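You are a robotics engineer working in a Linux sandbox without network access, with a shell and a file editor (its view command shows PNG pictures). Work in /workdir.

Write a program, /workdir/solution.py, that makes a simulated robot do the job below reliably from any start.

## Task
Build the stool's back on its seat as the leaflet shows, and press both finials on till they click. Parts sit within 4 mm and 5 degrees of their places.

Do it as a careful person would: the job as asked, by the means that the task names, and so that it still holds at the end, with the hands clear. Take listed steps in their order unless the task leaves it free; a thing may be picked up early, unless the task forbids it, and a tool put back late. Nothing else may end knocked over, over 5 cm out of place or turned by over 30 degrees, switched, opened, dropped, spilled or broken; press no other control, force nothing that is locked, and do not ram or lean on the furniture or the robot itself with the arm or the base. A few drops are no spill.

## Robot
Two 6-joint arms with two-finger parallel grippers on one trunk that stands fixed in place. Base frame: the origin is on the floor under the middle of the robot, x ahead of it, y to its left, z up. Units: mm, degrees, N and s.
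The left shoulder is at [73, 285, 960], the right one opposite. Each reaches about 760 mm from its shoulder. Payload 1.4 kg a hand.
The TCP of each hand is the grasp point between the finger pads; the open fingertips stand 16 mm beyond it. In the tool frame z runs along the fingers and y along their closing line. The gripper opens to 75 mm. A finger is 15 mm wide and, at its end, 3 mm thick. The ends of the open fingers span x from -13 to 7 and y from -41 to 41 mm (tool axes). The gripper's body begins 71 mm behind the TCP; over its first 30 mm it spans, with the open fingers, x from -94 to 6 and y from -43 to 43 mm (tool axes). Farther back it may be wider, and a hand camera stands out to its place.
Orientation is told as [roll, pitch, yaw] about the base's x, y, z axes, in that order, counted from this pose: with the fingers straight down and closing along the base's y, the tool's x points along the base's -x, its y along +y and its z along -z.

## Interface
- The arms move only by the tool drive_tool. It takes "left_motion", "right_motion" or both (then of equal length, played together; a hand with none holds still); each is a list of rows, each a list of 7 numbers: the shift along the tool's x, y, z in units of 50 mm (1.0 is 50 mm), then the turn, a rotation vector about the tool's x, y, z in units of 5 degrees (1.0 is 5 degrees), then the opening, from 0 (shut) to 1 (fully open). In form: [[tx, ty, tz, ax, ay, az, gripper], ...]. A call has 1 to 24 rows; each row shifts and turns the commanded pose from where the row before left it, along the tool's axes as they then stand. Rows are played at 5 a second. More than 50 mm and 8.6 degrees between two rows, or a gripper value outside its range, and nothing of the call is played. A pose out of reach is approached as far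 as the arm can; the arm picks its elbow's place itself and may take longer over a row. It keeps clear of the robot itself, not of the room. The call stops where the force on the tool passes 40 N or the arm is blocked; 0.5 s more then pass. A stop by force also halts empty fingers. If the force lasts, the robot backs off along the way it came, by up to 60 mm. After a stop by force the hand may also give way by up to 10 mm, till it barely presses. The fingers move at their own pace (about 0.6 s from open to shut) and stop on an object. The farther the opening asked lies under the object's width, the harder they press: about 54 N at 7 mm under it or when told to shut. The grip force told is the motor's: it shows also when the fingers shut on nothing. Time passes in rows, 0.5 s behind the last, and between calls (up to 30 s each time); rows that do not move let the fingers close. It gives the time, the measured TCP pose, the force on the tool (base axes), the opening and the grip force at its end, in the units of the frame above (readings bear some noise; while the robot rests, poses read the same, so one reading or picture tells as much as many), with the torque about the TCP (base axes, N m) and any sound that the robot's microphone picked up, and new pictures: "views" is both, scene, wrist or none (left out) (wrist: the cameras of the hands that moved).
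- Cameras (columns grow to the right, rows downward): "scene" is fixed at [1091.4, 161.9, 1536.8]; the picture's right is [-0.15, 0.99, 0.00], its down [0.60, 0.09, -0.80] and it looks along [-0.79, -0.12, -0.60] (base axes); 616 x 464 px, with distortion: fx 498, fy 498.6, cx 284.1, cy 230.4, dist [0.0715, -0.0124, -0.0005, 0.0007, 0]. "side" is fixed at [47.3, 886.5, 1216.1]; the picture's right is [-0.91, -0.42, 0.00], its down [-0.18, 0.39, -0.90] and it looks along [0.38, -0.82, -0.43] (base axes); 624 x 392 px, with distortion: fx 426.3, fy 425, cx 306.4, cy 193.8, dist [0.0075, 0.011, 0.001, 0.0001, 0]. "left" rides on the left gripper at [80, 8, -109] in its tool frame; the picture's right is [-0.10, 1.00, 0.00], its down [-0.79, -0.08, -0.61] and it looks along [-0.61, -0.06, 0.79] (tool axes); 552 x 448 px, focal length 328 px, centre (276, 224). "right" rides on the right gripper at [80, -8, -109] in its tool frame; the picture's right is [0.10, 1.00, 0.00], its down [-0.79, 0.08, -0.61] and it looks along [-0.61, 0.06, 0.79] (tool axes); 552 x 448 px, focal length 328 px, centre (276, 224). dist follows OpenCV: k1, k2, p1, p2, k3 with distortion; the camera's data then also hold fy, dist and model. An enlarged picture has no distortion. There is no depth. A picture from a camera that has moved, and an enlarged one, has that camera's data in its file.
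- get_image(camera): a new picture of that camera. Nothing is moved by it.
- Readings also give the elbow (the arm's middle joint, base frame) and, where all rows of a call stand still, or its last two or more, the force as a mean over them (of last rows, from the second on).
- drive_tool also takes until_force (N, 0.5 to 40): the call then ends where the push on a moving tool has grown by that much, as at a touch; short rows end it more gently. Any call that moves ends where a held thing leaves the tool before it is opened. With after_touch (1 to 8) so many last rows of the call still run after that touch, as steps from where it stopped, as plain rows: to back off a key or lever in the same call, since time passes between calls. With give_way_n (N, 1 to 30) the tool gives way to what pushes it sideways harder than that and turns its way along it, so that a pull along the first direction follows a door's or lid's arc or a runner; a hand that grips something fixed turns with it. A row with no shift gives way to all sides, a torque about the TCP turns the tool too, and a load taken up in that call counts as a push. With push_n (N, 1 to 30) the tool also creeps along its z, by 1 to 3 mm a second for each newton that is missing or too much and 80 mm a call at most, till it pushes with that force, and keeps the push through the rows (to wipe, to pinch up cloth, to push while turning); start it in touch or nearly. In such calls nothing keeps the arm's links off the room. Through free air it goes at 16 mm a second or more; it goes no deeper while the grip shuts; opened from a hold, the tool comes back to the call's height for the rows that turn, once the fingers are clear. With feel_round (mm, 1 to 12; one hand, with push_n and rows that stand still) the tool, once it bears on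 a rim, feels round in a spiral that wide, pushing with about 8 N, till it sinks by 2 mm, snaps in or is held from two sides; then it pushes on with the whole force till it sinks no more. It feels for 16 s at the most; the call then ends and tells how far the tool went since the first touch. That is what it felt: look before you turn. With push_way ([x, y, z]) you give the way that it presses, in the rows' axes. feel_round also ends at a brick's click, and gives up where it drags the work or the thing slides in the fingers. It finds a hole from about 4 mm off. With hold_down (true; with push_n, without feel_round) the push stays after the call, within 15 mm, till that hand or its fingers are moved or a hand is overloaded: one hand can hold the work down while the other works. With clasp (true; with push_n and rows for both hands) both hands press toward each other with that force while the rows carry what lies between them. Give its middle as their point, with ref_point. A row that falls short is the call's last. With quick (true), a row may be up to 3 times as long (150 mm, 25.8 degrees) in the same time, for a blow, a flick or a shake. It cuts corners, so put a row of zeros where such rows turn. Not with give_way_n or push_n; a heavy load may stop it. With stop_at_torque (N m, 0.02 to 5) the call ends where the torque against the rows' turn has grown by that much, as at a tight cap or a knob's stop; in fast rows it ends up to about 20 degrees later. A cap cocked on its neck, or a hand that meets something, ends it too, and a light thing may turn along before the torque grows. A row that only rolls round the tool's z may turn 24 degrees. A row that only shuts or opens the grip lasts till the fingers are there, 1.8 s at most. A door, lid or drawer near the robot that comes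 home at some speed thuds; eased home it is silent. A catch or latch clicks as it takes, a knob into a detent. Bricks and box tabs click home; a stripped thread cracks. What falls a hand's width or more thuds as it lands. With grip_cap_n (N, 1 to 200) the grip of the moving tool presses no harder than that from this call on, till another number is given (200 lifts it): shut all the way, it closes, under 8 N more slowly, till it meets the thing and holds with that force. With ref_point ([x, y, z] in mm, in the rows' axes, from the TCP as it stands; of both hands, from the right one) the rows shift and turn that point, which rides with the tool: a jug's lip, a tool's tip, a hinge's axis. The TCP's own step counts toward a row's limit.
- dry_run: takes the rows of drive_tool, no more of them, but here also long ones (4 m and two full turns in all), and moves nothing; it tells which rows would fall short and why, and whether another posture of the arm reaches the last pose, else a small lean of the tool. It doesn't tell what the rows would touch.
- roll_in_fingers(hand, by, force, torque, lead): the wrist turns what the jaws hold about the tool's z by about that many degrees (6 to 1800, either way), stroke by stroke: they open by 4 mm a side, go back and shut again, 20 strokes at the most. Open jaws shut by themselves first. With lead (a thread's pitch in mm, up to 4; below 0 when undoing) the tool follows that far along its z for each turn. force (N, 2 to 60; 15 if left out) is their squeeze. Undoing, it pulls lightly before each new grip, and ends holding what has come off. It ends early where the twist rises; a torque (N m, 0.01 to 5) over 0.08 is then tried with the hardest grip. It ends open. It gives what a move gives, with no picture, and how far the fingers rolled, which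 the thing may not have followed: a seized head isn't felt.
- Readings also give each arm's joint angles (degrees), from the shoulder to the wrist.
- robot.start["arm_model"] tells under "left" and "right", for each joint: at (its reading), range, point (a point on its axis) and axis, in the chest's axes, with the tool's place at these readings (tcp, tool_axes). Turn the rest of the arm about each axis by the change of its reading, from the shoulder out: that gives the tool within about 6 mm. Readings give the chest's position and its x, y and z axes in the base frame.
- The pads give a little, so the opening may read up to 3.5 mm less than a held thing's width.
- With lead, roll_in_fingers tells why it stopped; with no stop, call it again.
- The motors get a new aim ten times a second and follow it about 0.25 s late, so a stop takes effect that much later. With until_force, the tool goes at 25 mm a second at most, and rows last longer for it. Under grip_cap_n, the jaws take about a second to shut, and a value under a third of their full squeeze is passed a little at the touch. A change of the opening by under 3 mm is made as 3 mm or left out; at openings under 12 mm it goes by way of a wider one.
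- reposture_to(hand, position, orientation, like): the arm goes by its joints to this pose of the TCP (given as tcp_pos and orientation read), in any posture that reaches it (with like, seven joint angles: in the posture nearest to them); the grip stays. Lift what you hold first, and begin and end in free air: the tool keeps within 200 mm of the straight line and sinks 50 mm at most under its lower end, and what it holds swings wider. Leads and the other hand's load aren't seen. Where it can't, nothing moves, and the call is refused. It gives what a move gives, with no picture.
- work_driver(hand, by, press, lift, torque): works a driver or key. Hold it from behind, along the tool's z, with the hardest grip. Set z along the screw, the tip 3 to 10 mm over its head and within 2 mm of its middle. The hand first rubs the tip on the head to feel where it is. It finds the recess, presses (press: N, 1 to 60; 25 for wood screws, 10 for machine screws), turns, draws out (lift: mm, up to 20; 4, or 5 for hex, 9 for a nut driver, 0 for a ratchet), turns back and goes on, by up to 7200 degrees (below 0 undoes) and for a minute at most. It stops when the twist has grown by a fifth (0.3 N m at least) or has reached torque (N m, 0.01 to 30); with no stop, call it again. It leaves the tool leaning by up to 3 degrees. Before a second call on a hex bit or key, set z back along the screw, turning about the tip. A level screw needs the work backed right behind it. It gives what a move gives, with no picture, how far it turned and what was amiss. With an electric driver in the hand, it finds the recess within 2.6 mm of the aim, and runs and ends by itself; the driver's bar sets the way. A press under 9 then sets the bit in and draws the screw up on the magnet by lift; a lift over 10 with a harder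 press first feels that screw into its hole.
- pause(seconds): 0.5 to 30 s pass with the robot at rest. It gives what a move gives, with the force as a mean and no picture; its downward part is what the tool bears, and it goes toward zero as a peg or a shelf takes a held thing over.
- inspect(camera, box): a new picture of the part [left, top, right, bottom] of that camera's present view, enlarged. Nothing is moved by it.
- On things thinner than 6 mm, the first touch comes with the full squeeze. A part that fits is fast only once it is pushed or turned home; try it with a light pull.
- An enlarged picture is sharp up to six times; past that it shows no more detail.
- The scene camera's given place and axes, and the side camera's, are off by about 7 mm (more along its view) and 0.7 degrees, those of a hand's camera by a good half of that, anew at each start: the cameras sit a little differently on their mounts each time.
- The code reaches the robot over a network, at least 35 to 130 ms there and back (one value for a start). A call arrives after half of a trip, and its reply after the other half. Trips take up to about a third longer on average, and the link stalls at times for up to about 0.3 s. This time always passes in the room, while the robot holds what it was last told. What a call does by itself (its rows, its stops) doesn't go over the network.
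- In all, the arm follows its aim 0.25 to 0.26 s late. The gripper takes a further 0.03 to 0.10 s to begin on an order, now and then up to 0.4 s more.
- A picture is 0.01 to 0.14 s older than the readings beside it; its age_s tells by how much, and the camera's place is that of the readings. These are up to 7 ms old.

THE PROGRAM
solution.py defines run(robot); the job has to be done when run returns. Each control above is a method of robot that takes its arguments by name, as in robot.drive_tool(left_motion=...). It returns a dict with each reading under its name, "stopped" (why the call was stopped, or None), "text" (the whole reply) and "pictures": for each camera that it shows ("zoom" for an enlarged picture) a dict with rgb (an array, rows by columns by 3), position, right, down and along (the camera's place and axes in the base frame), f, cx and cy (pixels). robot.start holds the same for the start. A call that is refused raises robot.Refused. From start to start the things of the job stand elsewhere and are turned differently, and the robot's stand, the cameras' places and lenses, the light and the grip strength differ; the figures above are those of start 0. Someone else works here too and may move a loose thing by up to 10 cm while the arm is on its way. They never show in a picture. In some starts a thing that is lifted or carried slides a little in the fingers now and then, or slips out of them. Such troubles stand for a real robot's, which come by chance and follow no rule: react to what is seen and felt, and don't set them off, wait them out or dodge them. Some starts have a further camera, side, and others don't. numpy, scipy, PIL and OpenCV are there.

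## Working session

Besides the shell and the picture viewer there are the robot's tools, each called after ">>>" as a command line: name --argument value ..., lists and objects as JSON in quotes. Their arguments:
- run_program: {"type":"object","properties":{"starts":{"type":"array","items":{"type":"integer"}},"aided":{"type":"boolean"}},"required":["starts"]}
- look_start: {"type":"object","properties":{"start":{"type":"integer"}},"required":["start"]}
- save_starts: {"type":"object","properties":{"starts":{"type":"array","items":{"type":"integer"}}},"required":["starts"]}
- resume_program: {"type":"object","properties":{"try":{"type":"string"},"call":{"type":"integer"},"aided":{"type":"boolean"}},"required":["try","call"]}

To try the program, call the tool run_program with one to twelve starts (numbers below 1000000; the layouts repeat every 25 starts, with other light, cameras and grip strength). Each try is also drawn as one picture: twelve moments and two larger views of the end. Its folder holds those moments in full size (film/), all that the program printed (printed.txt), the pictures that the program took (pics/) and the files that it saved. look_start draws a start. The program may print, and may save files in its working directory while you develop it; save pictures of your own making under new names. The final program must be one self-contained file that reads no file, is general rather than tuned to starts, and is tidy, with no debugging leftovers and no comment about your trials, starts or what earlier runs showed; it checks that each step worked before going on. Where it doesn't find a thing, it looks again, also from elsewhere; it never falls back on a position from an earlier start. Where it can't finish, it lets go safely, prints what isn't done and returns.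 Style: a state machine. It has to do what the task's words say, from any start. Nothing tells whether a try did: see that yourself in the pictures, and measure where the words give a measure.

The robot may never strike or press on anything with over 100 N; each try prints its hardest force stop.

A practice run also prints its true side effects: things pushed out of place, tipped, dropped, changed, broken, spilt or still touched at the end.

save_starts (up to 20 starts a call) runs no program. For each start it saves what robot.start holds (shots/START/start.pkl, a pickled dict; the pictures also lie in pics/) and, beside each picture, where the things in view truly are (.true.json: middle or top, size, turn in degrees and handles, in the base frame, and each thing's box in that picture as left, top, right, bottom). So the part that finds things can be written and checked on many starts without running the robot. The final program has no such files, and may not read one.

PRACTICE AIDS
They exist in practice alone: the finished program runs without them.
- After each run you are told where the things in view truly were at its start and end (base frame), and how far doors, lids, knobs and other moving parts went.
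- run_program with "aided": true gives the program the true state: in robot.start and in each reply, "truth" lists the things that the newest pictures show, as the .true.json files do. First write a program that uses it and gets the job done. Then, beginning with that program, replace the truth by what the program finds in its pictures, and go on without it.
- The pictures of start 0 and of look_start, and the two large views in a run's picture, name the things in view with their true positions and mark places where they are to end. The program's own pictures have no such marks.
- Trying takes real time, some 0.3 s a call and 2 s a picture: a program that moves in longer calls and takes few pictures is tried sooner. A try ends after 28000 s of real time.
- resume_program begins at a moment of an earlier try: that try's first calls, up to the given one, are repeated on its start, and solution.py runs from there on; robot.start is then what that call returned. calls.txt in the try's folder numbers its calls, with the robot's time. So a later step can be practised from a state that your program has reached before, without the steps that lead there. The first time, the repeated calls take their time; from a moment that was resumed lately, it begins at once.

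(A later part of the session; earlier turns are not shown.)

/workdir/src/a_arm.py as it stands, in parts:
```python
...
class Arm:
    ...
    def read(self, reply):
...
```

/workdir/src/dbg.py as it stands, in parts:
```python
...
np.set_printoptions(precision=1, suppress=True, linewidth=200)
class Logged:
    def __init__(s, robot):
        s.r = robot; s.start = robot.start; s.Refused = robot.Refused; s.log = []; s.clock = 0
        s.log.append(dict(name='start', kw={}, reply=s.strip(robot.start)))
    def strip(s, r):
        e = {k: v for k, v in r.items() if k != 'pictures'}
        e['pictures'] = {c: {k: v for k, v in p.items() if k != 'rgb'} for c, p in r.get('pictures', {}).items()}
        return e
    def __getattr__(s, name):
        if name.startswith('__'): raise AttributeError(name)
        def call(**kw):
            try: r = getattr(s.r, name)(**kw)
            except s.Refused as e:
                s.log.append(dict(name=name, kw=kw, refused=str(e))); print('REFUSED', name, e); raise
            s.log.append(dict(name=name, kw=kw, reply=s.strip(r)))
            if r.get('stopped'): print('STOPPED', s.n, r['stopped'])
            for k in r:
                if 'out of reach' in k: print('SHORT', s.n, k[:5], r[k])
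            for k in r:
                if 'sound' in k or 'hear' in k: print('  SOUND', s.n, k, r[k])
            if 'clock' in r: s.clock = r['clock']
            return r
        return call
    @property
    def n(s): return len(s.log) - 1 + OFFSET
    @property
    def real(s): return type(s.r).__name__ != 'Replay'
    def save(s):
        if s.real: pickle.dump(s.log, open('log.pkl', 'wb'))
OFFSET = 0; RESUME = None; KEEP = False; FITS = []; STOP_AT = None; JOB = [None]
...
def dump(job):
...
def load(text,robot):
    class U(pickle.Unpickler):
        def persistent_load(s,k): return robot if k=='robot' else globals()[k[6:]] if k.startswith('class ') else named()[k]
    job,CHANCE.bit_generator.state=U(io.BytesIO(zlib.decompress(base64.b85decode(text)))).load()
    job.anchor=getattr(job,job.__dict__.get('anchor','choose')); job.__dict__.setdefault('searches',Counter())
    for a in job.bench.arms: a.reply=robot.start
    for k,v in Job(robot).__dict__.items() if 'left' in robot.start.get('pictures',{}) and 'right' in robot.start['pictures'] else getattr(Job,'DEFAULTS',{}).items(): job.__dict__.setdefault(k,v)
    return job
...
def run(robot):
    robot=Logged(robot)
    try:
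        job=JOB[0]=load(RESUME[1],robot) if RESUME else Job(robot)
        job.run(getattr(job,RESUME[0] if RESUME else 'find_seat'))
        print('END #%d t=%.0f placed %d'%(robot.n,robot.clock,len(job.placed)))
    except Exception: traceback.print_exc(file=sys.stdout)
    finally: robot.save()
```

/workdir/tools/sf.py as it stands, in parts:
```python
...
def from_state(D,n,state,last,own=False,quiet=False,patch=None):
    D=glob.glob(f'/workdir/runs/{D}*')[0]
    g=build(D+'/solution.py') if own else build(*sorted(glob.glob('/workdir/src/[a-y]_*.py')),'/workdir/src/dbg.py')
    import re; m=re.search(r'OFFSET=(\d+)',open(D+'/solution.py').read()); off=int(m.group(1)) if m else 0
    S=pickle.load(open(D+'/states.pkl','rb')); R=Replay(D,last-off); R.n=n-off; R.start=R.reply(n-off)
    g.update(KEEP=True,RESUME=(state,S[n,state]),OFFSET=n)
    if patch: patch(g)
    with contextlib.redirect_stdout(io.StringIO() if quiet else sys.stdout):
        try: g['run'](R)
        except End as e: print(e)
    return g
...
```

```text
   approach left 2 miss [-0.  -1.8 -0.4] bias [-0.2 -0.1  0.1 -0.3  0.3  0. ]
FIT_IN #300 t=644 
   fit group #309 l [ 1.4  0.3 -1.2] moved [ 1.2  0.7 -0.9] lean 0.3@118 yaw 0.1 q 0.81
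   fit group #309 r [ 2.1 -3.1 -0.8] moved [ 2.1 -3.  -0.8] lean 0.1@71 yaw 0.0 q 0.93
   fit rail #309 lr [  0.4   1.1 196.4] moved [ 0.8 -1.8  1.4] lean 3.2@-61 yaw 0.8 q 0.74
   approach left 3 miss [-0.   1.8 -7.8] [-0.2  1.8 -5.1] bias [-0.  -1.3  0.3 -0.9 -0.7  0.1]
   fit group #314 l [-1.8 -2.   0. ] moved [-1.8 -1.9  0. ] lean 0.2@90 yaw -0.1 q 0.51
   fit group #314 r [ 2.1 -3.2 -0.9] moved [ 2.1 -3.1 -0.9] lean 0.1@92 yaw -0.0 q 0.95
   fit rail #314 lr [  1.2   3.7 173.3] moved [ 1.3  2.5 -0.4] lean 0.8@-66 yaw 0.4 q 0.72
   approach left 2 miss [ 0.3  0.6 -0.7] [0.4 0.6 0.5] bias [ 0.  -1.5  0.7 -1.3 -1.   0.4]
   fit group #318 l [-0.2 -0.4  0. ] moved [-0.4  0.4  0.3] lean 0.4@113 yaw 0.2 q 0.67
   fit group #318 r [ 2.7 -3.  -1.2] moved [ 2.5 -2.9 -1. ] lean 0.2@130 yaw -0.1 q 0.94
   fit rail #318 lr [  0.7   0.3 179.8] moved [ 0.3 -0.1  0. ] lean 0.4@-104 yaw 0.1 q 0.73
   sink: tcp off [-1.1  0.5  0.4] turn [0.4 0.5 0.3] F [0.8 0.5 1.4] w 30.2
CHECK #319 t=692 
   release: off [-0.8  0.4  0.2] lean 0.6@-38 yaw 0.3 F [0.8 0.5 1.4] w 30.2
   fit group #323 l [-0.9  3.  -0.4] moved [-0.8  2.8 -0.5] lean 0.2@-72 yaw 0.0 q 0.72
   fit group #323 r [ 2.1 -4.  -0.1] moved [ 2.2 -4.1 -0.3] lean 0.2@49 yaw -0.2 q 0.93
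   fit rail #323 lr [ -1.9   0.4 131.1] moved [-2.  -0.4  1.5] lean 0.6@114 yaw -0.6 q 0.72
the rail does not sit right
RECOVER #323 t=696 
LOOK #324 t=700 
   fit rail #331 r [  5.4  -1.2 131.7] moved [ 7.3 -2.3  0.6] lean 0.3@145 yaw -0.9 q 0.93
the rail is not where it was
RECOVER #331 t=714 
SEARCH #332 t=718 
SEARCH #370 t=790 
SEARCH #406 t=865 
SEARCH #444 t=940 
SEARCH #480 t=1010 
a rail was not found
GIVE_UP #480 t=1010 
not done: rail, left finial, right finial
FINISH #480 t=1010 
END #484 t=1020 placed 8

start 3: the program ran to its end; ended at 947 s after 441 calls; force stops 0; side effects: none; picture: runs/022_start3/film.png
truly, at the start (base frame, mm): back post middle [575.0, -390.0, 842.0], turned -90.0 degrees; spindle middle [505.0, -250.0, 827.0], turned -90.0 degrees; spindle middle [435.0, -320.0, 827.0], turned -90.0 degrees; spindle middle [505.0, -320.0, 827.0], turned -90.0 degrees; spindle middle [505.0, -390.0, 827.0], turned -90.0 degrees; spindle middle [575.0, -320.0, 827.0], turned -90.0 degrees; spindle middle [435.0, -250.0, 827.0], turned -90.0 degrees; back post middle [575.0, -250.0, 842.0], turned -90.0 degrees; back rail middle [472.0, 368.0, 756.0], turned -50.0 degrees; ball finial middle [486.0, -494.0, 754.0], turned -106.0 degrees; ball finial middle [329.0, -254.0, 754.0], turned 154.0 degrees; stool seat middle [458.0, 0.0, 754.0], turned -90.0 degrees
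truly, at the end (base frame, mm): back post middle [500.0, -122.0, 845.0], turned -57.0 degrees; spindle middle [565.0, 64.0, 830.0], turned -41.0 degrees; spindle middle [580.0, 22.0, 830.0], turned -33.0 degrees; spindle middle [580.0, -22.0, 830.0], turned -35.0 degrees; spindle middle [565.0, -64.0, 830.0], turned -46.0 degrees; spindle middle [537.0, -99.0, 830.0], turned -68.0 degrees; spindle middle [537.0, 99.0, 830.0], turned -77.0 degrees; back post middle [500.0, 122.0, 845.0], turned -91.0 degrees; back rail middle [539.0, 0.0, 914.0], turned -90.0 degrees; ball finial middle [500.0, -122.0, 949.0], turned -124.0 degrees; ball finial middle [500.0, 122.0, 949.0], turned -115.0 degrees
proach right 2 miss [-0.9  0.4 -1.3] bias [-0.  -0.1 -0.4  0.2  0.1  0. ]
SET_DOWN #397 t=846 
   release: off [1.9 6.1 2.8] lean 2.7@-126 yaw 52.8 F [-1.7 -3.7  6.7] w 28.1
LOOK #406 t=870 
   fit finial #411 l [-109.5   40.7    1.8] moved [-0.1  0.1  0.3] lean 0.0@0 yaw 0.0 q 0.87
TAKE #411 t=881 left finial no. 11 at [-109.5   40.7   23.8] cost 6 tilt 25 head -37 -> left finial
   fit finial #414 l [-110.8   40.3    3.2] moved [-1.3 -0.3  1.4] lean 0.0@0 yaw 0.0 q 0.86
   approach left 1 miss [ 1.3 -0.8 -2.1] bias [ 0.  -0.4  0.1  0.1  0.   0.1]
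FIT_IN #418 t=896 
   fit group #424 l [0.4 0.1 0.4] moved [0.6 0.3 0.1] lean 0.2@39 yaw 0.0 q 0.87
   fit group #424 l [0.  0.1 0.2] moved [0.  0.1 0.2] lean 0.0@0 yaw 0.0 q 0.90
   fit group #424 r [3.1 1.2 1.2] moved [3.  1.2 1.4] lean 0.1@143 yaw -0.0 q 0.83
   fit group #424 r [0.7 0.9 0.1] moved [0.7 0.9 0.1] lean 0.0@0 yaw 0.0 q 0.87
   fit finial #424 lr [ 51.2 120.1 196.2] moved [-0.5 -2.4 -1.2] lean 1.1@162 yaw -22.4 q 0.93
   approach left 2 miss [ 0.2  0.6 -0.2] bias [ 0.2 -0.4 -0.   0.2  0.2  0.2]
   fit group #428 l [-0.1 -1.1  0.3] moved [-0.3 -0.9  0.5] lean 0.2@135 yaw 0.0 q 0.87
   fit group #428 l [ 1.1 -0.5  0.2] moved [ 1.1 -0.5  0.2] lean 0.0@0 yaw 0.0 q 0.88
   fit group #428 r [3.4 0.7 0.8] moved [3.2 0.8 1.1] lean 0.2@159 yaw -0.0 q 0.77
   fit group #428 r [1.  1.  0.3] moved [1.  1.  0.3] lean 0.0@0 yaw 0.0 q 0.79
   fit finial #428 lr [ 49.2 125.3 178.9] moved [ 1.1  1.8 -0.9] lean 1.4@-15 yaw -22.7 q 0.89
   approach left 1 miss [ 0.6 -0.1  0.5] bias [ 0.2 -0.5  0.2  0.   0.3  0.2]
   fit group #431 l [ 0.   0.4 -0.2] moved [-0.1  1.  -0.1] lean 0.4@102 yaw 0.1 q 0.86
   fit group #431 l [ 1.7 -1.   0.3] moved [ 1.7 -1.   0.3] lean 0.0@0 yaw 0.0 q 0.90
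   fit group #431 r [2.9 0.8 1.3] moved [2.9 0.7 1.3] lean 0.0@94 yaw -0.1 q 0.72
   fit group #431 r [0.5 0.7 0.3] moved [0.5 0.7 0.3] lean 0.0@0 yaw 0.0 q 0.80
   fit finial #431 lr [ 48.6 122.7 180.4] moved [-0.3 -0.  -0. ] lean 0.2@-26 yaw -22.6 q 0.88
   sink: tcp off [ 2.8 -1.2  1.3] turn [-0.2 -0.3 -0.2] F [ 5.1 -1.8  6.3] w 28.1
PRESS #432 t=924 
   lean 10 tcp [-1.8 -0.1 -2.2] turn [ 0.2  0.2 -0.2] F [-0.1  1.6 12.1] w 28.1
  SOUND 434 heard snap
   lean 14 tcp [-2.9  0.8 -4. ] turn [ 0.5  0.7 -0.1] F [ 0.9  1.4 16.6] w 28.1
   lean 0 tcp [-1.  -0.2 -0.8] turn [ 0.   0.1 -0.1] F [-4.7  1.8 -1.9] w 28.1
   release: off [ 1.8 -1.4  0.5] lean 0.3@143 yaw -22.8 F [-4.7  1.8 -1.9] w 28.1
FINISH #437 t=938 
END #441 t=947 placed 11
```

```bash
cd /workdir && python - <<'E'
def sub(f,a,b):
    s=open(f).read(); assert a in s,(f,a); open(f,'w').write(s.replace(a,b,1))
sub('src/dbg.py',"class Logged:","""_print=print; TRACE=[]; NOTES=[]
def print(*a,file=None,**k):
    if JOB[0] is not None and not JOB[0].bench.robot.real: return _print(*a,**k)
    t=' '.join(str(x) for x in a); TRACE.append(t)
    if not t.startswith(' ') and t.split()[0] not in 'FIND_SEAT LEARN SURVEY LOOK TAKE FIT_IN CHECK SET_DOWN PRESS FINISH RECOVER left right'.split() or 'thud' in t: NOTES.append(t[:110])
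class Logged:""")
sub('src/dbg.py',"if s.real: pickle.dump(s.log, open('log.pkl', 'wb'))","if s.real: pickle.dump(s.log, open('log.pkl', 'wb')); open('trace.txt','w').write('\\n'.join(TRACE)+'\\n')")
sub('src/dbg.py',"    finally: robot.save()","    finally: robot.save(); _print(' | '.join(NOTES)[-900:])")
E
grep -n "TAKE\|SOUND\|STOP\|SHORT\|^the\|^no" runs/022_start4/printed.txt | cut -c1-170 | head -24; sed -n 3,22p runs/022_start4/printed.txt | cut -c1-260
```

```text
10:TAKE #70 t=134 right finial no. 10 at [  -6.  -207.4  -13.3] cost 50 tilt 4 head -255 -> (array([-112., -105.,   15.]), 79)
15:TAKE #84 t=170 right spindle no. 3 at [ -17.4 -253.8   60.6] cost 6 tilt 54 head 22 -> spindle 6
29:TAKE #114 t=239 right spindle no. 7 at [  53.4 -395.1   60.6] cost 7 tilt 58 head 0 -> spindle 5
41:TAKE #137 t=289 right spindle no. 4 at [ -16.9 -324.1   60.6] cost 6 tilt 54 head 0 -> spindle 4
55:TAKE #165 t=349 right spindle no. 8 at [  53.6 -324.2   60.6] cost 6 tilt 54 head 7 -> spindle 3
69:TAKE #191 t=402 right spindle no. 6 at [  53.7 -254.    60.6] cost 6 tilt 54 head 22 -> spindle 2
81:TAKE #214 t=449 right spindle no. 5 at [ 124.  -324.9   60.6] cost 6 tilt 54 head 7 -> spindle 1
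93:TAKE #236 t=488 left post no. 1 at [ 124.  -253.8   76.2] cost 7 tilt 61 head -45 -> left post
113:TAKE #271 t=569 right post no. 2 at [ 124.4 -394.7   76.2] cost 5 tilt 54 head 0 -> right post
129:TAKE #298 t=628 left rail no. 9 at [-17.3 408.4 -13.1] cost 9 tilt 39 head -13 -> rail
131:the rail is not seen in front of the hand
137:TAKE #308 t=644 left rail no. 9 at [ 64.6 421.3 -14. ] cost 10 tilt 44 head -20 -> rail
158:TAKE #335 t=702 right finial no. 10 at [-112.9 -104.4   14.8] cost 30 tilt -24 head -38 -> (array([-112., -105.,   22.]), 0)
161:the finial was not gripped
165:TAKE #348 t=738 right finial no. 10 at [-115.2 -106.7   14.6] cost 27 tilt -19 head -29 -> (array([-112.,  -35.,   22.]), 0)
168:the finial was not gripped
170:  SOUND 358 heard thud
175:the finial is not where it was
180:TAKE #379 t=808 right finial no. 11 at [-118.1 -283.1  -12. ] cost 25 tilt -24 head -97 -> (array([-112., -105.,   22.]), 0)
187:TAKE #400 t=866 left finial no. 11 at [-102.9  -95.2   24.5] cost 6 tilt 25 head -45 -> left finial
211:  SOUND 427 heard snap
217:the finial is not where it was
222:the finial is not where it was
230:the finial is not where it was
left 7 zero [-1.6  0.2 -0.4 -5.6 -2.2 -0.9] foot [-423.5  196.9  196.1] lens [  0.8   6.3 -10.2  -0.6  -0.3   0.1] sag [ 0.2 -0.3  0.2] white [111.4 100.4  88. ] 8:0.4 8:0.4 8:0.6 8:1.0 6:0.9 8:1.1 5:0.6
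right 6 zero [-0.6  0.6 -0.   1.9 -0.1  2.9] foot [-386.2 -402.8  195.4] lens [-0.6 -4.1 -1.4 -0.1 -0.   0.4] sag [ 0.1 -0.1  0.1] white [109.5 100.7  89.9] 8:0.3 8:1.0 6:0.8 8:0.9 8:0.9 6:1.5
SURVEY #46 t=70 
  boxes [('block 0', -42.0, -420.0, 149.0, -229.0), ('block 1', -104.0, -196.0, -26.0, -169.0)]
   pos [ 124.  -253.8] pos [ 124.4 -394.7] spi [ -17.4 -253.8] spi [ -16.9 -324.1] spi [ 124.  -324.9] spi [  53.7 -254. ] spi [  53.4 -395.1] spi [  53.6 -324.2] rai [-16.2 410.1] 41 fin [  -3.  -206.5] -56 fin [-118.8 -286.8] -93 early ['finial no. 10']
LOOK #67 t=100 
   fit finial #70 r [ -19.3 -190.4  -17.5] moved [-0.1 -0.1 -0. ] lean 79.0@-51 yaw -51.8 q 0.91
TAKE #70 t=134 right finial no. 10 at [  -6.  -207.4  -13.3] cost 50 tilt 4 head -255 -> (array([-112., -105.,   15.]), 79)
   fit finial #73 r [ -22.3 -187.6  -17.1] moved [-3.   2.8  0.3] lean 79.0@-51 yaw -51.8 q 0.87
   approach right 1 miss [0.6 0.  0. ] bias [ 0.1  0.1 -0.1  0.2  0.2  0.1]
SET_DOWN #77 t=154 
   release: off [-3.1  1.6  1.2] lean 79.0@-19 yaw -21.4 F [-2.1 -3.   4.4] w 28.1
TAKE #84 t=170 right spindle no. 3 at [ -17.4 -253.8   60.6] cost 6 tilt 54 head 22 -> spindle 6
   fit group #88 r [3.  1.2 0.7] moved [0.8 1.3 3.3] lean 0.5@110 yaw -0.4 q 0.70
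   fit spindle #88 r [ -15.4 -252.4  -20.5] moved [ 0.6  0.3 -0. ] lean 0.6@107 yaw -0.4 q 0.86
   approach right 2 miss [-1.4  0.6 -2.4] bias [-0.1 -0.3 -0.2 -0.1  0.1  0.1]
FIT_IN #93 t=199 
   fit spindle #99 rl [ 84.7 102.4  28. ] moved [1.7 0.4 1.3] lean 0.5@-49 yaw 45.5 q 0.76
   approach right 3 miss [ 0.1 -0.2 -0.2] bias [-0.1 -0.2  0.3 -0.5  0.1  0.1]
   fit spindle #104 rl [86.8 97.6  1.9] moved [-1.8 -1.  -2.5] lean 0.4@42 yaw 45.2 q 0.80
```

```bash
cd /workdir && for d in runs/022*; do echo $d $(grep -c "approach" $d/printed.txt) sinks $(grep -c "sink:" $d/printed.txt) $(grep "^the \|^no \|SHORT\|STOP\|REFUSED\|thud" $d/printed.txt | cut -c1-90 | sort | uniq -c | tr '\n' ';' | cut -c1-500); done
```

```text
runs/022_start0 30 sinks 11
runs/022_start1 41 sinks 11 1 SHORT 110 right row 1 (row 1: the arm can't take that pose from this posture; short by 0.0; 1 SHORT 140 right row 1 (row 1: the arm can't take that pose from this posture; short by 0.0; 1 SHORT 274 right row 1 (row 1: the arm can't take that pose from this posture; short by 0.0; 1 SHORT 305 right row 1 (row 1: the arm can't take that pose from this posture; short by 0.0;
runs/022_start13 36 sinks 11 1 SHORT 116 right row 1 (row 1: the arm can't take that pose from this posture; short by 0.0; 1 SHORT 154 right row 1 (row 1: the arm is stretched; short by 0.0 mm and 3.0 degrees);
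runs/022_start19 43 sinks 14 1 SHORT 178 right row 1 (row 1: the arm can't take that pose from this posture; short by 0.0; 1 SHORT 202 right row 1 (row 1: the arm can't take that pose from this posture; short by 0.0;
runs/022_start2 33 sinks 11 1 SHORT 118 right row 1 (row 1: the arm can't take that pose from this posture; short by 0.0; 1 SHORT 169 right row 1 (row 1: the arm can't take that pose from this posture; short by 0.0; 1 SHORT 219 right row 1 (row 1: the arm can't take that pose from this posture; short by 0.0;
runs/022_start20 27 sinks 9 1 the rail does not sit right; 1 the rail is not where it was;
runs/022_start3 34 sinks 11 2 the finial is not seen in front of the hand;
runs/022_start4 30 sinks 10 1 SOUND 358 heard thud; 1 the finial cannot be looked at; 12 the finial is not where it was; 2 the finial was not gripped; 1 the rail is not seen in front of the hand;
runs/022_start5 36 sinks 11 1 SHORT 381 right row 10 (row 10: the arm would meet the robot's body; short by 9.0 mm and 6; 1 SHORT 391 right row 10 (row 10: the arm would meet the robot's body; short by 6.0 mm and 4; 1 SHORT 395 right row 4 (row 4: the arm would meet the robot's body; short by 8.0 mm and 1.0; 1 SHORT 397 right row 3 (row 3: the arm would meet the robot's body; short by 8.0 mm and 1.0; 1 SHORT 399 right row 3 (row 3: the arm would meet the robot's body; short by 8.0 mm and 2.0;
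runs/022_start6 34 sinks 11 1 the right arm cannot reach the place;
```

```bash
cd /workdir && sed -n 126,186p runs/022_start4/printed.txt | cut -c1-170; echo; grep -B3 -A3 "SHORT" runs/022_start1/printed.txt | cut -c1-200 | head -20; grep -A22 "TAKE.*finial no. 10" runs/022_start5/printed.txt | cut -c1-170 | head -50
```

```text
   fit post #295 rl [  48.7 -123.8  -17.5] moved [-1.  -0.7  2.5] lean 0.8@171 yaw 30.0 q 0.74
LOOK #295 t=621 
   fit rail #298 l [-83.5 349.4 -28.6] moved [-1.1 -1.7 -0.3] lean 0.3@50 yaw 41.7 q 0.93
TAKE #298 t=628 left rail no. 9 at [-17.3 408.4 -13.1] cost 9 tilt 39 head -13 -> rail
   fit rail #301 l [-62.5 366.  -24.5] moved [23.1 14.1  4.1] lean 0.3@23 yaw 39.6 q 0.25
the rail is not seen in front of the hand
RECOVER #301 t=633 
LOOK #302 t=635 
   fit rail #305 l [-84.9 362.  -28.5] moved [-2.8 14.   0.3] lean 0.2@68 yaw 43.0 q 0.03
LOOK #305 t=639 
   fit rail #308 l [ -3.9 365.  -29.6] moved [-2.8 -0.4 -0.9] lean 0.3@40 yaw 39.5 q 0.94
TAKE #308 t=644 left rail no. 9 at [ 64.6 421.3 -14. ] cost 10 tilt 44 head -20 -> rail
   fit rail #311 l [ -3.  361.9 -29.5] moved [ 0.3 -2.3  0.2] lean 0.4@-13 yaw 40.1 q 0.93
   approach left 2 miss [ 0.   0.  -1.1] bias [ 0.1 -0.2  0.2 -0.4  0.3 -0. ]
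FIT_IN #316 t=662 
   fit group #322 l [ 0.6 -0.9  2.6] moved [ 0.4 -1.1  2.9] lean 0.2@-176 yaw -0.1 q 0.71
   fit group #322 r [ 5.4 -1.2 -1.5] moved [ 4.9 -1.8 -0.8] lean 0.5@-138 yaw -0.2 q 0.82
   fit rail #322 lr [ -2.6   8.8 178.1] moved [2.6 1.3 1.9] lean 4.8@-22 yaw 1.4 q 0.64
   fit rail #322 lr [ -2.3   8.8 177.1] moved [2.8 1.9 1.4] lean 4.6@-28 yaw 1.8 q 0.62
   approach left 3 miss [-0.7  0.5 -4.2] [-0.6  0.5 -1.8] bias [ 0.2 -0.4 -0.5 -0.8 -0.6  0.4]
   fit group #327 l [-0.2 -2.   1.5] moved [-0.2 -1.4  1.5] lean 0.2@95 yaw 0.2 q 0.74
   fit group #327 r [ 5.2 -1.8 -1.2] moved [ 4.8 -1.9 -0.7] lean 0.4@-148 yaw 0.1 q 0.90
   fit rail #327 lr [  0.1   0.1 177.4] moved [ 0.7 -0.3  0.1] lean 0.6@-57 yaw 0.1 q 0.65
   fit rail #327 lr [  0.2  -0.  177.3] moved [ 0.9 -0.6  0.1] lean 0.6@-62 yaw -0.0 q 0.63
   sink: tcp off [-0.7 -1.1  0.3] turn [-0.   0.5  0.2] F [2.8 0.5 4.7] w 30.7
CHECK #328 t=693 
   release: off [-0.5 -1.1  0.5] lean 0.5@2 yaw 0.2 F [2.8 0.5 4.7] w 30.7
   fit group #332 l [ 0.3 -1.5  1.5] moved [ 0.1 -1.   1.7] lean 0.2@138 yaw 0.2 q 0.61
   fit group #332 r [ 5.1 -1.7 -0.5] moved [ 4.8 -1.7 -0.1] lean 0.3@-150 yaw 0.1 q 0.91
   fit rail #332 lr [ -0.4  -0.1 130.2] moved [-0.3  0.1 -0.1] lean 0.2@-31 yaw 0.2 q 0.71
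LOOK #332 t=697 
   fit finial #335 r [-132.2  -94.8   10.6] moved [0.1 0.2 0.2] lean 79.0@-26 yaw -26.6 q 0.82
TAKE #335 t=702 right finial no. 10 at [-112.9 -104.4   14.8] cost 30 tilt -24 head -38 -> (array([-112., -105.,   22.]), 0)
   fit finial #338 r [-136.1  -98.    11.4] moved [-3.8 -3.2  0.8] lean 79.0@-26 yaw -26.6 q 0.83
   approach right 2 miss [38.  12.8 26.1] bias [1.2 1.1 1.2 1.2 0.7 0.2]
the finial was not gripped
RECOVER #342 t=726 
LOOK #345 t=732 
   fit finial #348 r [-134.   -96.    10.4] moved [-0.2 -0.2 -0.1] lean 79.0@-29 yaw -29.6 q 0.91
TAKE #348 t=738 right finial no. 10 at [-115.2 -106.7   14.6] cost 27 tilt -19 head -29 -> (array([-112.,  -35.,   22.]), 0)
   fit finial #351 r [-135.8  -97.8   11.2] moved [-1.8 -1.8  0.8] lean 79.0@-29 yaw -29.6 q 0.82
   approach right 2 miss [14.5 15.7 24.2] bias [0.  1.5 1.5 1.1 0.9 0.1]
the finial was not gripped
RECOVER #355 t=762 
  SOUND 358 heard thud
LOOK #358 t=768 
   fit finial #361 r [-151.6 -111.9   10.7] moved [-0.1 -1.1 -0. ] lean 79.0@1 yaw 1.1 q 0.33
LOOK #361 t=772 
   fit finial #366 l [  78.3 -100.3   17.1] moved [ 0.5 -0.5 -0. ] lean 79.0@49 yaw 49.2 q 0.54
the finial is not where it was
RECOVER #366 t=785 
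SEARCH #367 t=789 
LOOK #376 t=802 
   fit finial #379 r [-115.3 -261.7  -16.2] moved [ 0.1  0.1 -0. ] lean 79.0@-97 yaw -97.5 q 0.86
TAKE #379 t=808 right finial no. 11 at [-118.1 -283.1  -12. ] cost 25 tilt -24 head -97 -> (array([-112., -105.,   22.]), 0)
   fit finial #382 r [-115.  -261.6  -16.8] moved [ 0.3  0.1 -0.6] lean 79.0@-97 yaw -97.5 q 0.86
   approach right 2 miss [-2.3  0.5 -2.8] bias [ 0.3 -0.7  0.1 -0.1  0.5  0.4]
SET_DOWN #387 t=837 
   release: off [8.7 9.3 3.6] lean 4.5@-125 yaw 44.9 F [-3.3 -3.3  8.2] w 28.1
LOOK #395 t=857 
   fit finial #400 r [-102.9  -95.2    2.5] moved [-0.  -0.1  0.2] lean 0.0@0 yaw 0.0 q 0.86

   sink: tcp off [-0.5 -1.  -0.5] turn [0.1 0.1 0.1] F [-1.4 -1.8  4.7] w 16.3
CHECK #109 t=241 
   release: off [-0.5 -1.  -0.5] lean 0.1@-50 yaw 37.6 F [-1.4 -1.8  4.7] w 16.3
SHORT 110 right row 1 (row 1: the arm can't take that pose from this posture; short by 0.0 mm and 3.0 degrees)
   fit spindle #114 rl [ 87.   99.4 -18.5] moved [0.1 0.2 1.5] lean 0.2@119 yaw 37.5 q 0.96
TAKE #114 t=246 right spindle no. 7 at [  50.2 -323.4   60.6] cost 7 tilt 58 head 0 -> spindle 5
   fit group #117 r [-0.5  0.  -8.7] moved [-1.8  0.8 -3.8] lean 0.9@91 yaw -0.2 q 0.81
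--
   sink: tcp off [-0.5 -1.1 -0.2] turn [-0.1  0.  -0.2] F [-0.7 -0.7  4. ] w 16.3
CHECK #139 t=308 
   release: off [-0.5 -1.  -0.2] lean 0.1@69 yaw 52.3 F [-0.7 -0.7  4. ] w 16.3
SHORT 140 right row 1 (row 1: the arm can't take that pose from this posture; short by 0.0 mm and 3.0 degrees)
   fit spindle #144 rl [115.2  64.4 -18.6] moved [-0.1 -0.2  1.4] lean 0.2@173 yaw 52.5 q 0.91
TAKE #144 t=313 right spindle no. 4 at [ -19.8 -252.7   60.6] cost 7 tilt 54 head -15 -> spindle 4
   fit group #147 r [ 0.9 -0.7 -4.1] moved [-0.2 -0.4 -1.4] lean 0.7@57 yaw -0.3 q 0.72
--
   sink: tcp off [-0.5 -1.2 -0.1] turn [-0.  -0.2 -0.1] F [-1.7 -0.8  4.5] w 10.3
CHECK #273 t=587 
   release: off [-0.4 -1.2 -0.1] lean 0.2@168 yaw 22.4 F [-1.7 -0.8  4.5] w 10.3
SHORT 274 right row 1 (row 1: the arm can't take that pose from this posture; short by 0.0 mm and 4.0 degrees)
TAKE #380 t=821 right finial no. 10 at [-146.4 -246.5  -10.5] cost 28 tilt -23 head 77 -> (array([-112., -105.,   22.]), 0)
SHORT 381 right row 10 (row 10: the arm would meet the robot's body; short by 9.0 mm and 6.0 degrees)
the right arm has not arrived
RECOVER #384 t=831 
LOOK #387 t=837 
   fit finial #390 r [-151.8 -268.2  -12.9] moved [-0.2 -0.1 -0. ] lean 79.0@76 yaw 76.1 q 0.85
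TAKE #390 t=841 right finial no. 10 at [-146.6 -247.3   -8.7] cost 27 tilt -23 head 76 -> (array([-112., -105.,   22.]), 0)
SHORT 391 right row 10 (row 10: the arm would meet the robot's body; short by 6.0 mm and 4.0 degrees)
   fit finial #394 r [-150.3 -267.6  -12.2] moved [1.5 0.7 0.7] lean 79.0@76 yaw 76.1 q 0.92
SHORT 395 right row 4 (row 4: the arm would meet the robot's body; short by 8.0 mm and 1.0 degrees)
SHORT 397 right row 3 (row 3: the arm would meet the robot's body; short by 8.0 mm and 1.0 degrees)
SHORT 399 right row 3 (row 3: the arm would meet the robot's body; short by 8.0 mm and 2.0 degrees)
   approach right 4 miss [ 1.5 13.6 26.9] bias [ 0.2  1.2  1.2 -1.2  1.2 -1.2]
the finial was not gripped
RECOVER #401 t=860 
LOOK #404 t=866 
   fit finial #407 r [-149.7 -266.3  -14.8] moved [-0.1 -0.1 -0.3] lean 79.0@78 yaw 78.5 q 0.84
TAKE #407 t=871 right finial no. 10 at [-145.3 -245.2  -10.6] cost 27 tilt -24 head 78 -> (array([-112., -105.,   22.]), 0)
SHORT 408 right row 11 (row 11: the arm would meet the robot's body; short by 8.0 mm and 7.0 degrees)
the right arm has not arrived
RECOVER #411 t=882 
LOOK #414 t=888 
   fit finial #417 r [-151.4 -267.2  -14.7] moved [-0.2  0.3 -0.1] lean 79.0@75 yaw 75.4 q 0.81
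TAKE #417 t=892 right finial no. 10 at [-145.9 -246.3  -10.5] cost 26 tilt -23 head 75 -> (array([-112., -105.,   22.]), 0)
SHORT 418 right row 10 (row 10: the arm would meet the robot's body; short by 6.0 mm and 6.0 degrees)
the right arm has not arrived
RECOVER #421 t=902 
LOOK #422 t=904 
   fit finial #425 r [-149.9 -267.5  -16. ] moved [-0.1  0.  -0.1] lean 79.0@76 yaw 77.0 q 0.88
TAKE #425 t=908 right finial no. 10 at [-145.1 -246.4  -11.8] cost 26 tilt -23 head 76 -> (array([-112., -105.,   22.]), 0)
SHORT 426 right row 9 (row 9: the arm would meet the robot's body; short by 6.0 mm and 6.0 degrees)
the right arm has not arrived
RECOVER #429 t=919 
LOOK #430 t=920 
   fit finial #433 r [-151.2 -266.5  -14.9] moved [ 0.3 -0.1  0. ] lean 79.0@75 yaw 75.1 q 0.85
TAKE #433 t=925 right finial no. 10 at [-145.6 -245.7  -10.7] cost 26 tilt -24 head 75 -> (array([-112., -105.,   22.]), 0)
SHORT 434 right row 11 (row 11: the arm would meet the robot's body; short by 3.0 mm and 2.0 degrees)
the right arm has not arrived
RECOVER #437 t=936 
LOOK #440 t=942 
   fit finial #443 r [-150.9 -267.1  -15.6] moved [ 0.1  0.  -0.2] lean 79.0@75 yaw 75.6 q 0.83
TAKE #443 t=946 right finial no. 10 at [-145.5 -246.2  -11.4] cost 26 tilt -24 head 75 -> (array([-112., -105.,   22.]), 0)
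SHORT 444 right row 10 (row 10: the arm would meet the robot's body; short by 7.0 mm and 5.0 degrees)
the right arm has not arrived
RECOVER #447 t=959 
LOOK #448 t=960 
   fit finial #451 r [-151.  -267.5  -16.2] moved [-0.2  0.1 -0. ] lean 79.0@75 yaw 75.5 q 0.93
TAKE #451 t=964 right finial no. 10 at [-145.6 -246.6  -12. ] cost 26 tilt -23 head 75 -> (array([-112., -105.,   22.]), 0)
SHORT 452 right row 8 (row 8: the arm would meet the robot's body; short by 3.0 mm and 3.0 degrees)
   fit finial #455 r [-150.  -267.2  -14.6] moved [1.  0.3 1.7] lean 79.0@75 yaw 75.5 q 0.85
```

```bash
cd /workdir && python - <<'E'
import pickle,numpy as np
np.set_printoptions(precision=1,suppress=True,linewidth=200)
L=pickle.load(open('runs/022_start4/log.pkl','rb'))
for n in list(range(335,343))+list(range(348,356)):
    e=L[n]; r=e['reply']
    print(n,e['name'],len(e['kw'].get('right_motion',[])),r.get('right_tcp_pos'),r.get('right_orientation'),r.get('right_joint angles'),r.get('right_force'),r.get('right_torque'),r.get('right_elbow'))
    if n in(339,340): print(r['text'][-500:])
E
ls runs/022_start4/pics | sed -n 1,400p | grep "33[0-9]\|35[0-9]"; ls runs/022_start4/film | head -20; cat dev/t17.py
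```

```text
335 get_image 0 None None None None None None
336 drive_tool 15 [357.3, -7.9, 831.3] [5.1, 22.4, -32.0] [30.7, 47.4, 0.0, 79.1, 59.4, 67.7, 62.6] [-5.6, -3.3, -3.9] [0.27, 0.05, -0.11] [244.0, -191.1, 1139.1]
337 pause 0 [357.5, -10.0, 831.5] [4.7, 22.6, -32.5] [30.5, 47.4, 0.0, 79.1, 59.8, 67.7, 62.7] [-3.6, -1.3, 1.7] [0.01, -0.1, 0.03] [245.2, -191.0, 1139.1]
338 get_image 0 None None None None None None
339 drive_tool 9 [371.4, 7.6, 814.1] [11.7, 19.7, -31.9] [31.3, 46.6, 0.0, 84.2, 47.2, 67.3, 65.6] [1.9, -0.7, 4.3] [0.14, -0.31, 0.04] [240.9, -190.0, 1141.0]
ientation: [11.7, 19.7, -31.9]
right_force: [1.9, -0.7, 4.3]
right_mean force: [2.64, -0.66, 4.82]
right_torque: [0.14, -0.31, 0.04]
right_width: 55.9
right_finger_force: 0.0
right_joint angles: [31.3, 46.6, 0.0, 84.2, 47.2, 67.3, 65.6]
right_elbow: [240.9, -190.0, 1141.0]
right joints allow a turn about the tool's z of: [50.0, -190.0]
the right forearm leant on something, up to 12 N
chest position: [-0.2, -0.1, 959.8]
chest axes: [[1.0, 0.0, 0.0002], [0.0, 1.0, 0.0001], [-0.0002, -0.0001, 1.0]]
340 drive_tool 14 [370.4, 11.7, 813.9] [12.7, 20.3, -32.0] [31.5, 46.4, 0.0, 85.2, 45.6, 66.3, 66.4] [-1.5, -3.9, 7.7] [0.25, -0.66, -0.16] [240.0, -190.1, 1142.0]
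tation: [12.7, 20.3, -32.0]
right_force: [-1.5, -3.9, 7.7]
right_mean force: [-1.29, -3.53, 7.36]
right_torque: [0.25, -0.66, -0.16]
right_width: 55.9
right_finger_force: 0.0
right_joint angles: [31.5, 46.4, 0.0, 85.2, 45.6, 66.3, 66.4]
right_elbow: [240.0, -190.1, 1142.0]
right joints allow a turn about the tool's z of: [50.0, -190.0]
the right forearm leant on something, up to 14 N
chest position: [-0.2, -0.1, 959.8]
chest axes: [[1.0, 0.0, 0.0003], [0.0, 1.0, 0.0001], [-0.0003, -0.0001, 1.0]]
341 drive_tool 14 [369.6, 12.2, 813.0] [12.9, 20.3, -32.0] [31.6, 46.2, 0.0, 85.6, 45.0, 66.3, 66.6] [1.9, -3.3, 9.5] [0.34, -0.76, -0.18] [239.1, -190.1, 1143.1]
342 drive_tool 3 [371.1, 11.6, 811.3] [12.9, 19.6, -32.1] [31.6, 46.3, 0.0, 85.7, 44.6, 66.9, 66.6] [1.0, -3.5, 6.5] [0.27, -0.29, 0.0] [238.8, -188.9, 1142.1]
348 get_image 0 None None None None None None
349 drive_tool 16 [343.3, -5.5, 833.2] [2.9, 16.9, -23.7] [34.6, 46.8, 0.0, 77.2, 62.5, 74.1, 57.8] [-6.2, -2.8, 1.6] [0.0, -0.09, 0.08] [234.9, -179.2, 1141.1]
350 pause 0 [343.8, -5.0, 833.2] [2.8, 16.9, -24.3] [34.6, 46.9, 0.0, 77.2, 62.5, 74.1, 58.4] [-5.2, -2.9, 0.9] [0.0, -0.1, 0.07] [235.1, -178.9, 1140.0]
351 get_image 0 None None None None None None
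352 drive_tool 9 [360.0, 16.9, 815.6] [10.0, 13.1, -23.2] [35.6, 46.7, 0.0, 80.9, 50.5, 73.7, 60.2] [1.0, 0.4, 5.9] [0.12, -0.29, 0.04] [233.0, -177.0, 1140.9]
353 drive_tool 14 [353.6, 18.8, 811.9] [9.4, 14.5, -23.5] [35.9, 47.2, 0.0, 81.4, 50.5, 72.7, 60.8] [4.8, 0.2, 13.3] [-0.26, 0.08, 0.2] [233.1, -175.2, 1139.0]
354 drive_tool 14 [346.0, 15.0, 810.6] [8.0, 15.5, -23.5] [36.1, 47.1, 0.0, 82.0, 51.7, 72.7, 60.5] [0.4, -1.6, 11.6] [0.02, -0.12, 0.05] [231.9, -173.9, 1140.1]
355 drive_tool 3 [352.6, 18.6, 805.2] [9.5, 13.4, -23.1] [36.3, 47.1, 0.0, 82.8, 48.6, 73.6, 60.7] [-1.2, -0.7, 7.3] [0.24, -0.23, 0.01] [231.9, -173.9, 1140.1]
332_right.json
332_right.png
333_zoom.json
333_zoom.png
338_right.json
338_right.png
339_zoom.json
339_zoom.png
352_left.json
352_left.png
355_left.json
355_left.png
00_0s.png
01_50s.png
02_84s.png
03_168s.png
04_285s.png
05_444s.png
06_617s.png
07_866s.png
08_1070s.png
09_1318s.png
10_1544s.png
11_1865s.png
import sys,pickle,glob,re
import numpy as np
np.set_printoptions(precision=1,suppress=True,linewidth=200)
g={}; exec(open('/workdir/src/a_arm.py').read(),g); globals().update(g)
D=glob.glob(f'/workdir/runs/{sys.argv[1]}*')[0]; L=pickle.load(open(D+'/log.pkl','rb')); nm=sys.argv[4] if len(sys.argv)>4 else 'right'
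side=1 if nm=='right' else -1
P=read_pose(L[0]['reply'],nm)
J=lambda P:unchain(side,frame(-SHOULDERS[nm])@P)
for n,e in enumerate(L):
    r=e.get('reply',{}); rows=e['kw'].get(nm+'_motion')
    if rows:
        for w in rows: P=P@frame(np.array(w[:3])*50,np.array(w[3:6])*5)
        if r.get('stopped'): P=read_pose(r,nm)
    if int(sys.argv[2])<=n<int(sys.argv[3]) and nm+'_tcp_pos' in r and (rows or e['name']=='pause'):
        M=read_pose(r,nm)
        print(n,e['name'][:5],len(rows or []),'t %.1f'%r['clock'],'q',J(M),'aim-q',J(P)-J(M),'tcp',place(P)-place(M),'F',r.get(nm+'_mean force',r[nm+'_force']),'w',r[nm+'_width'],r.get('stopped') or '')
```

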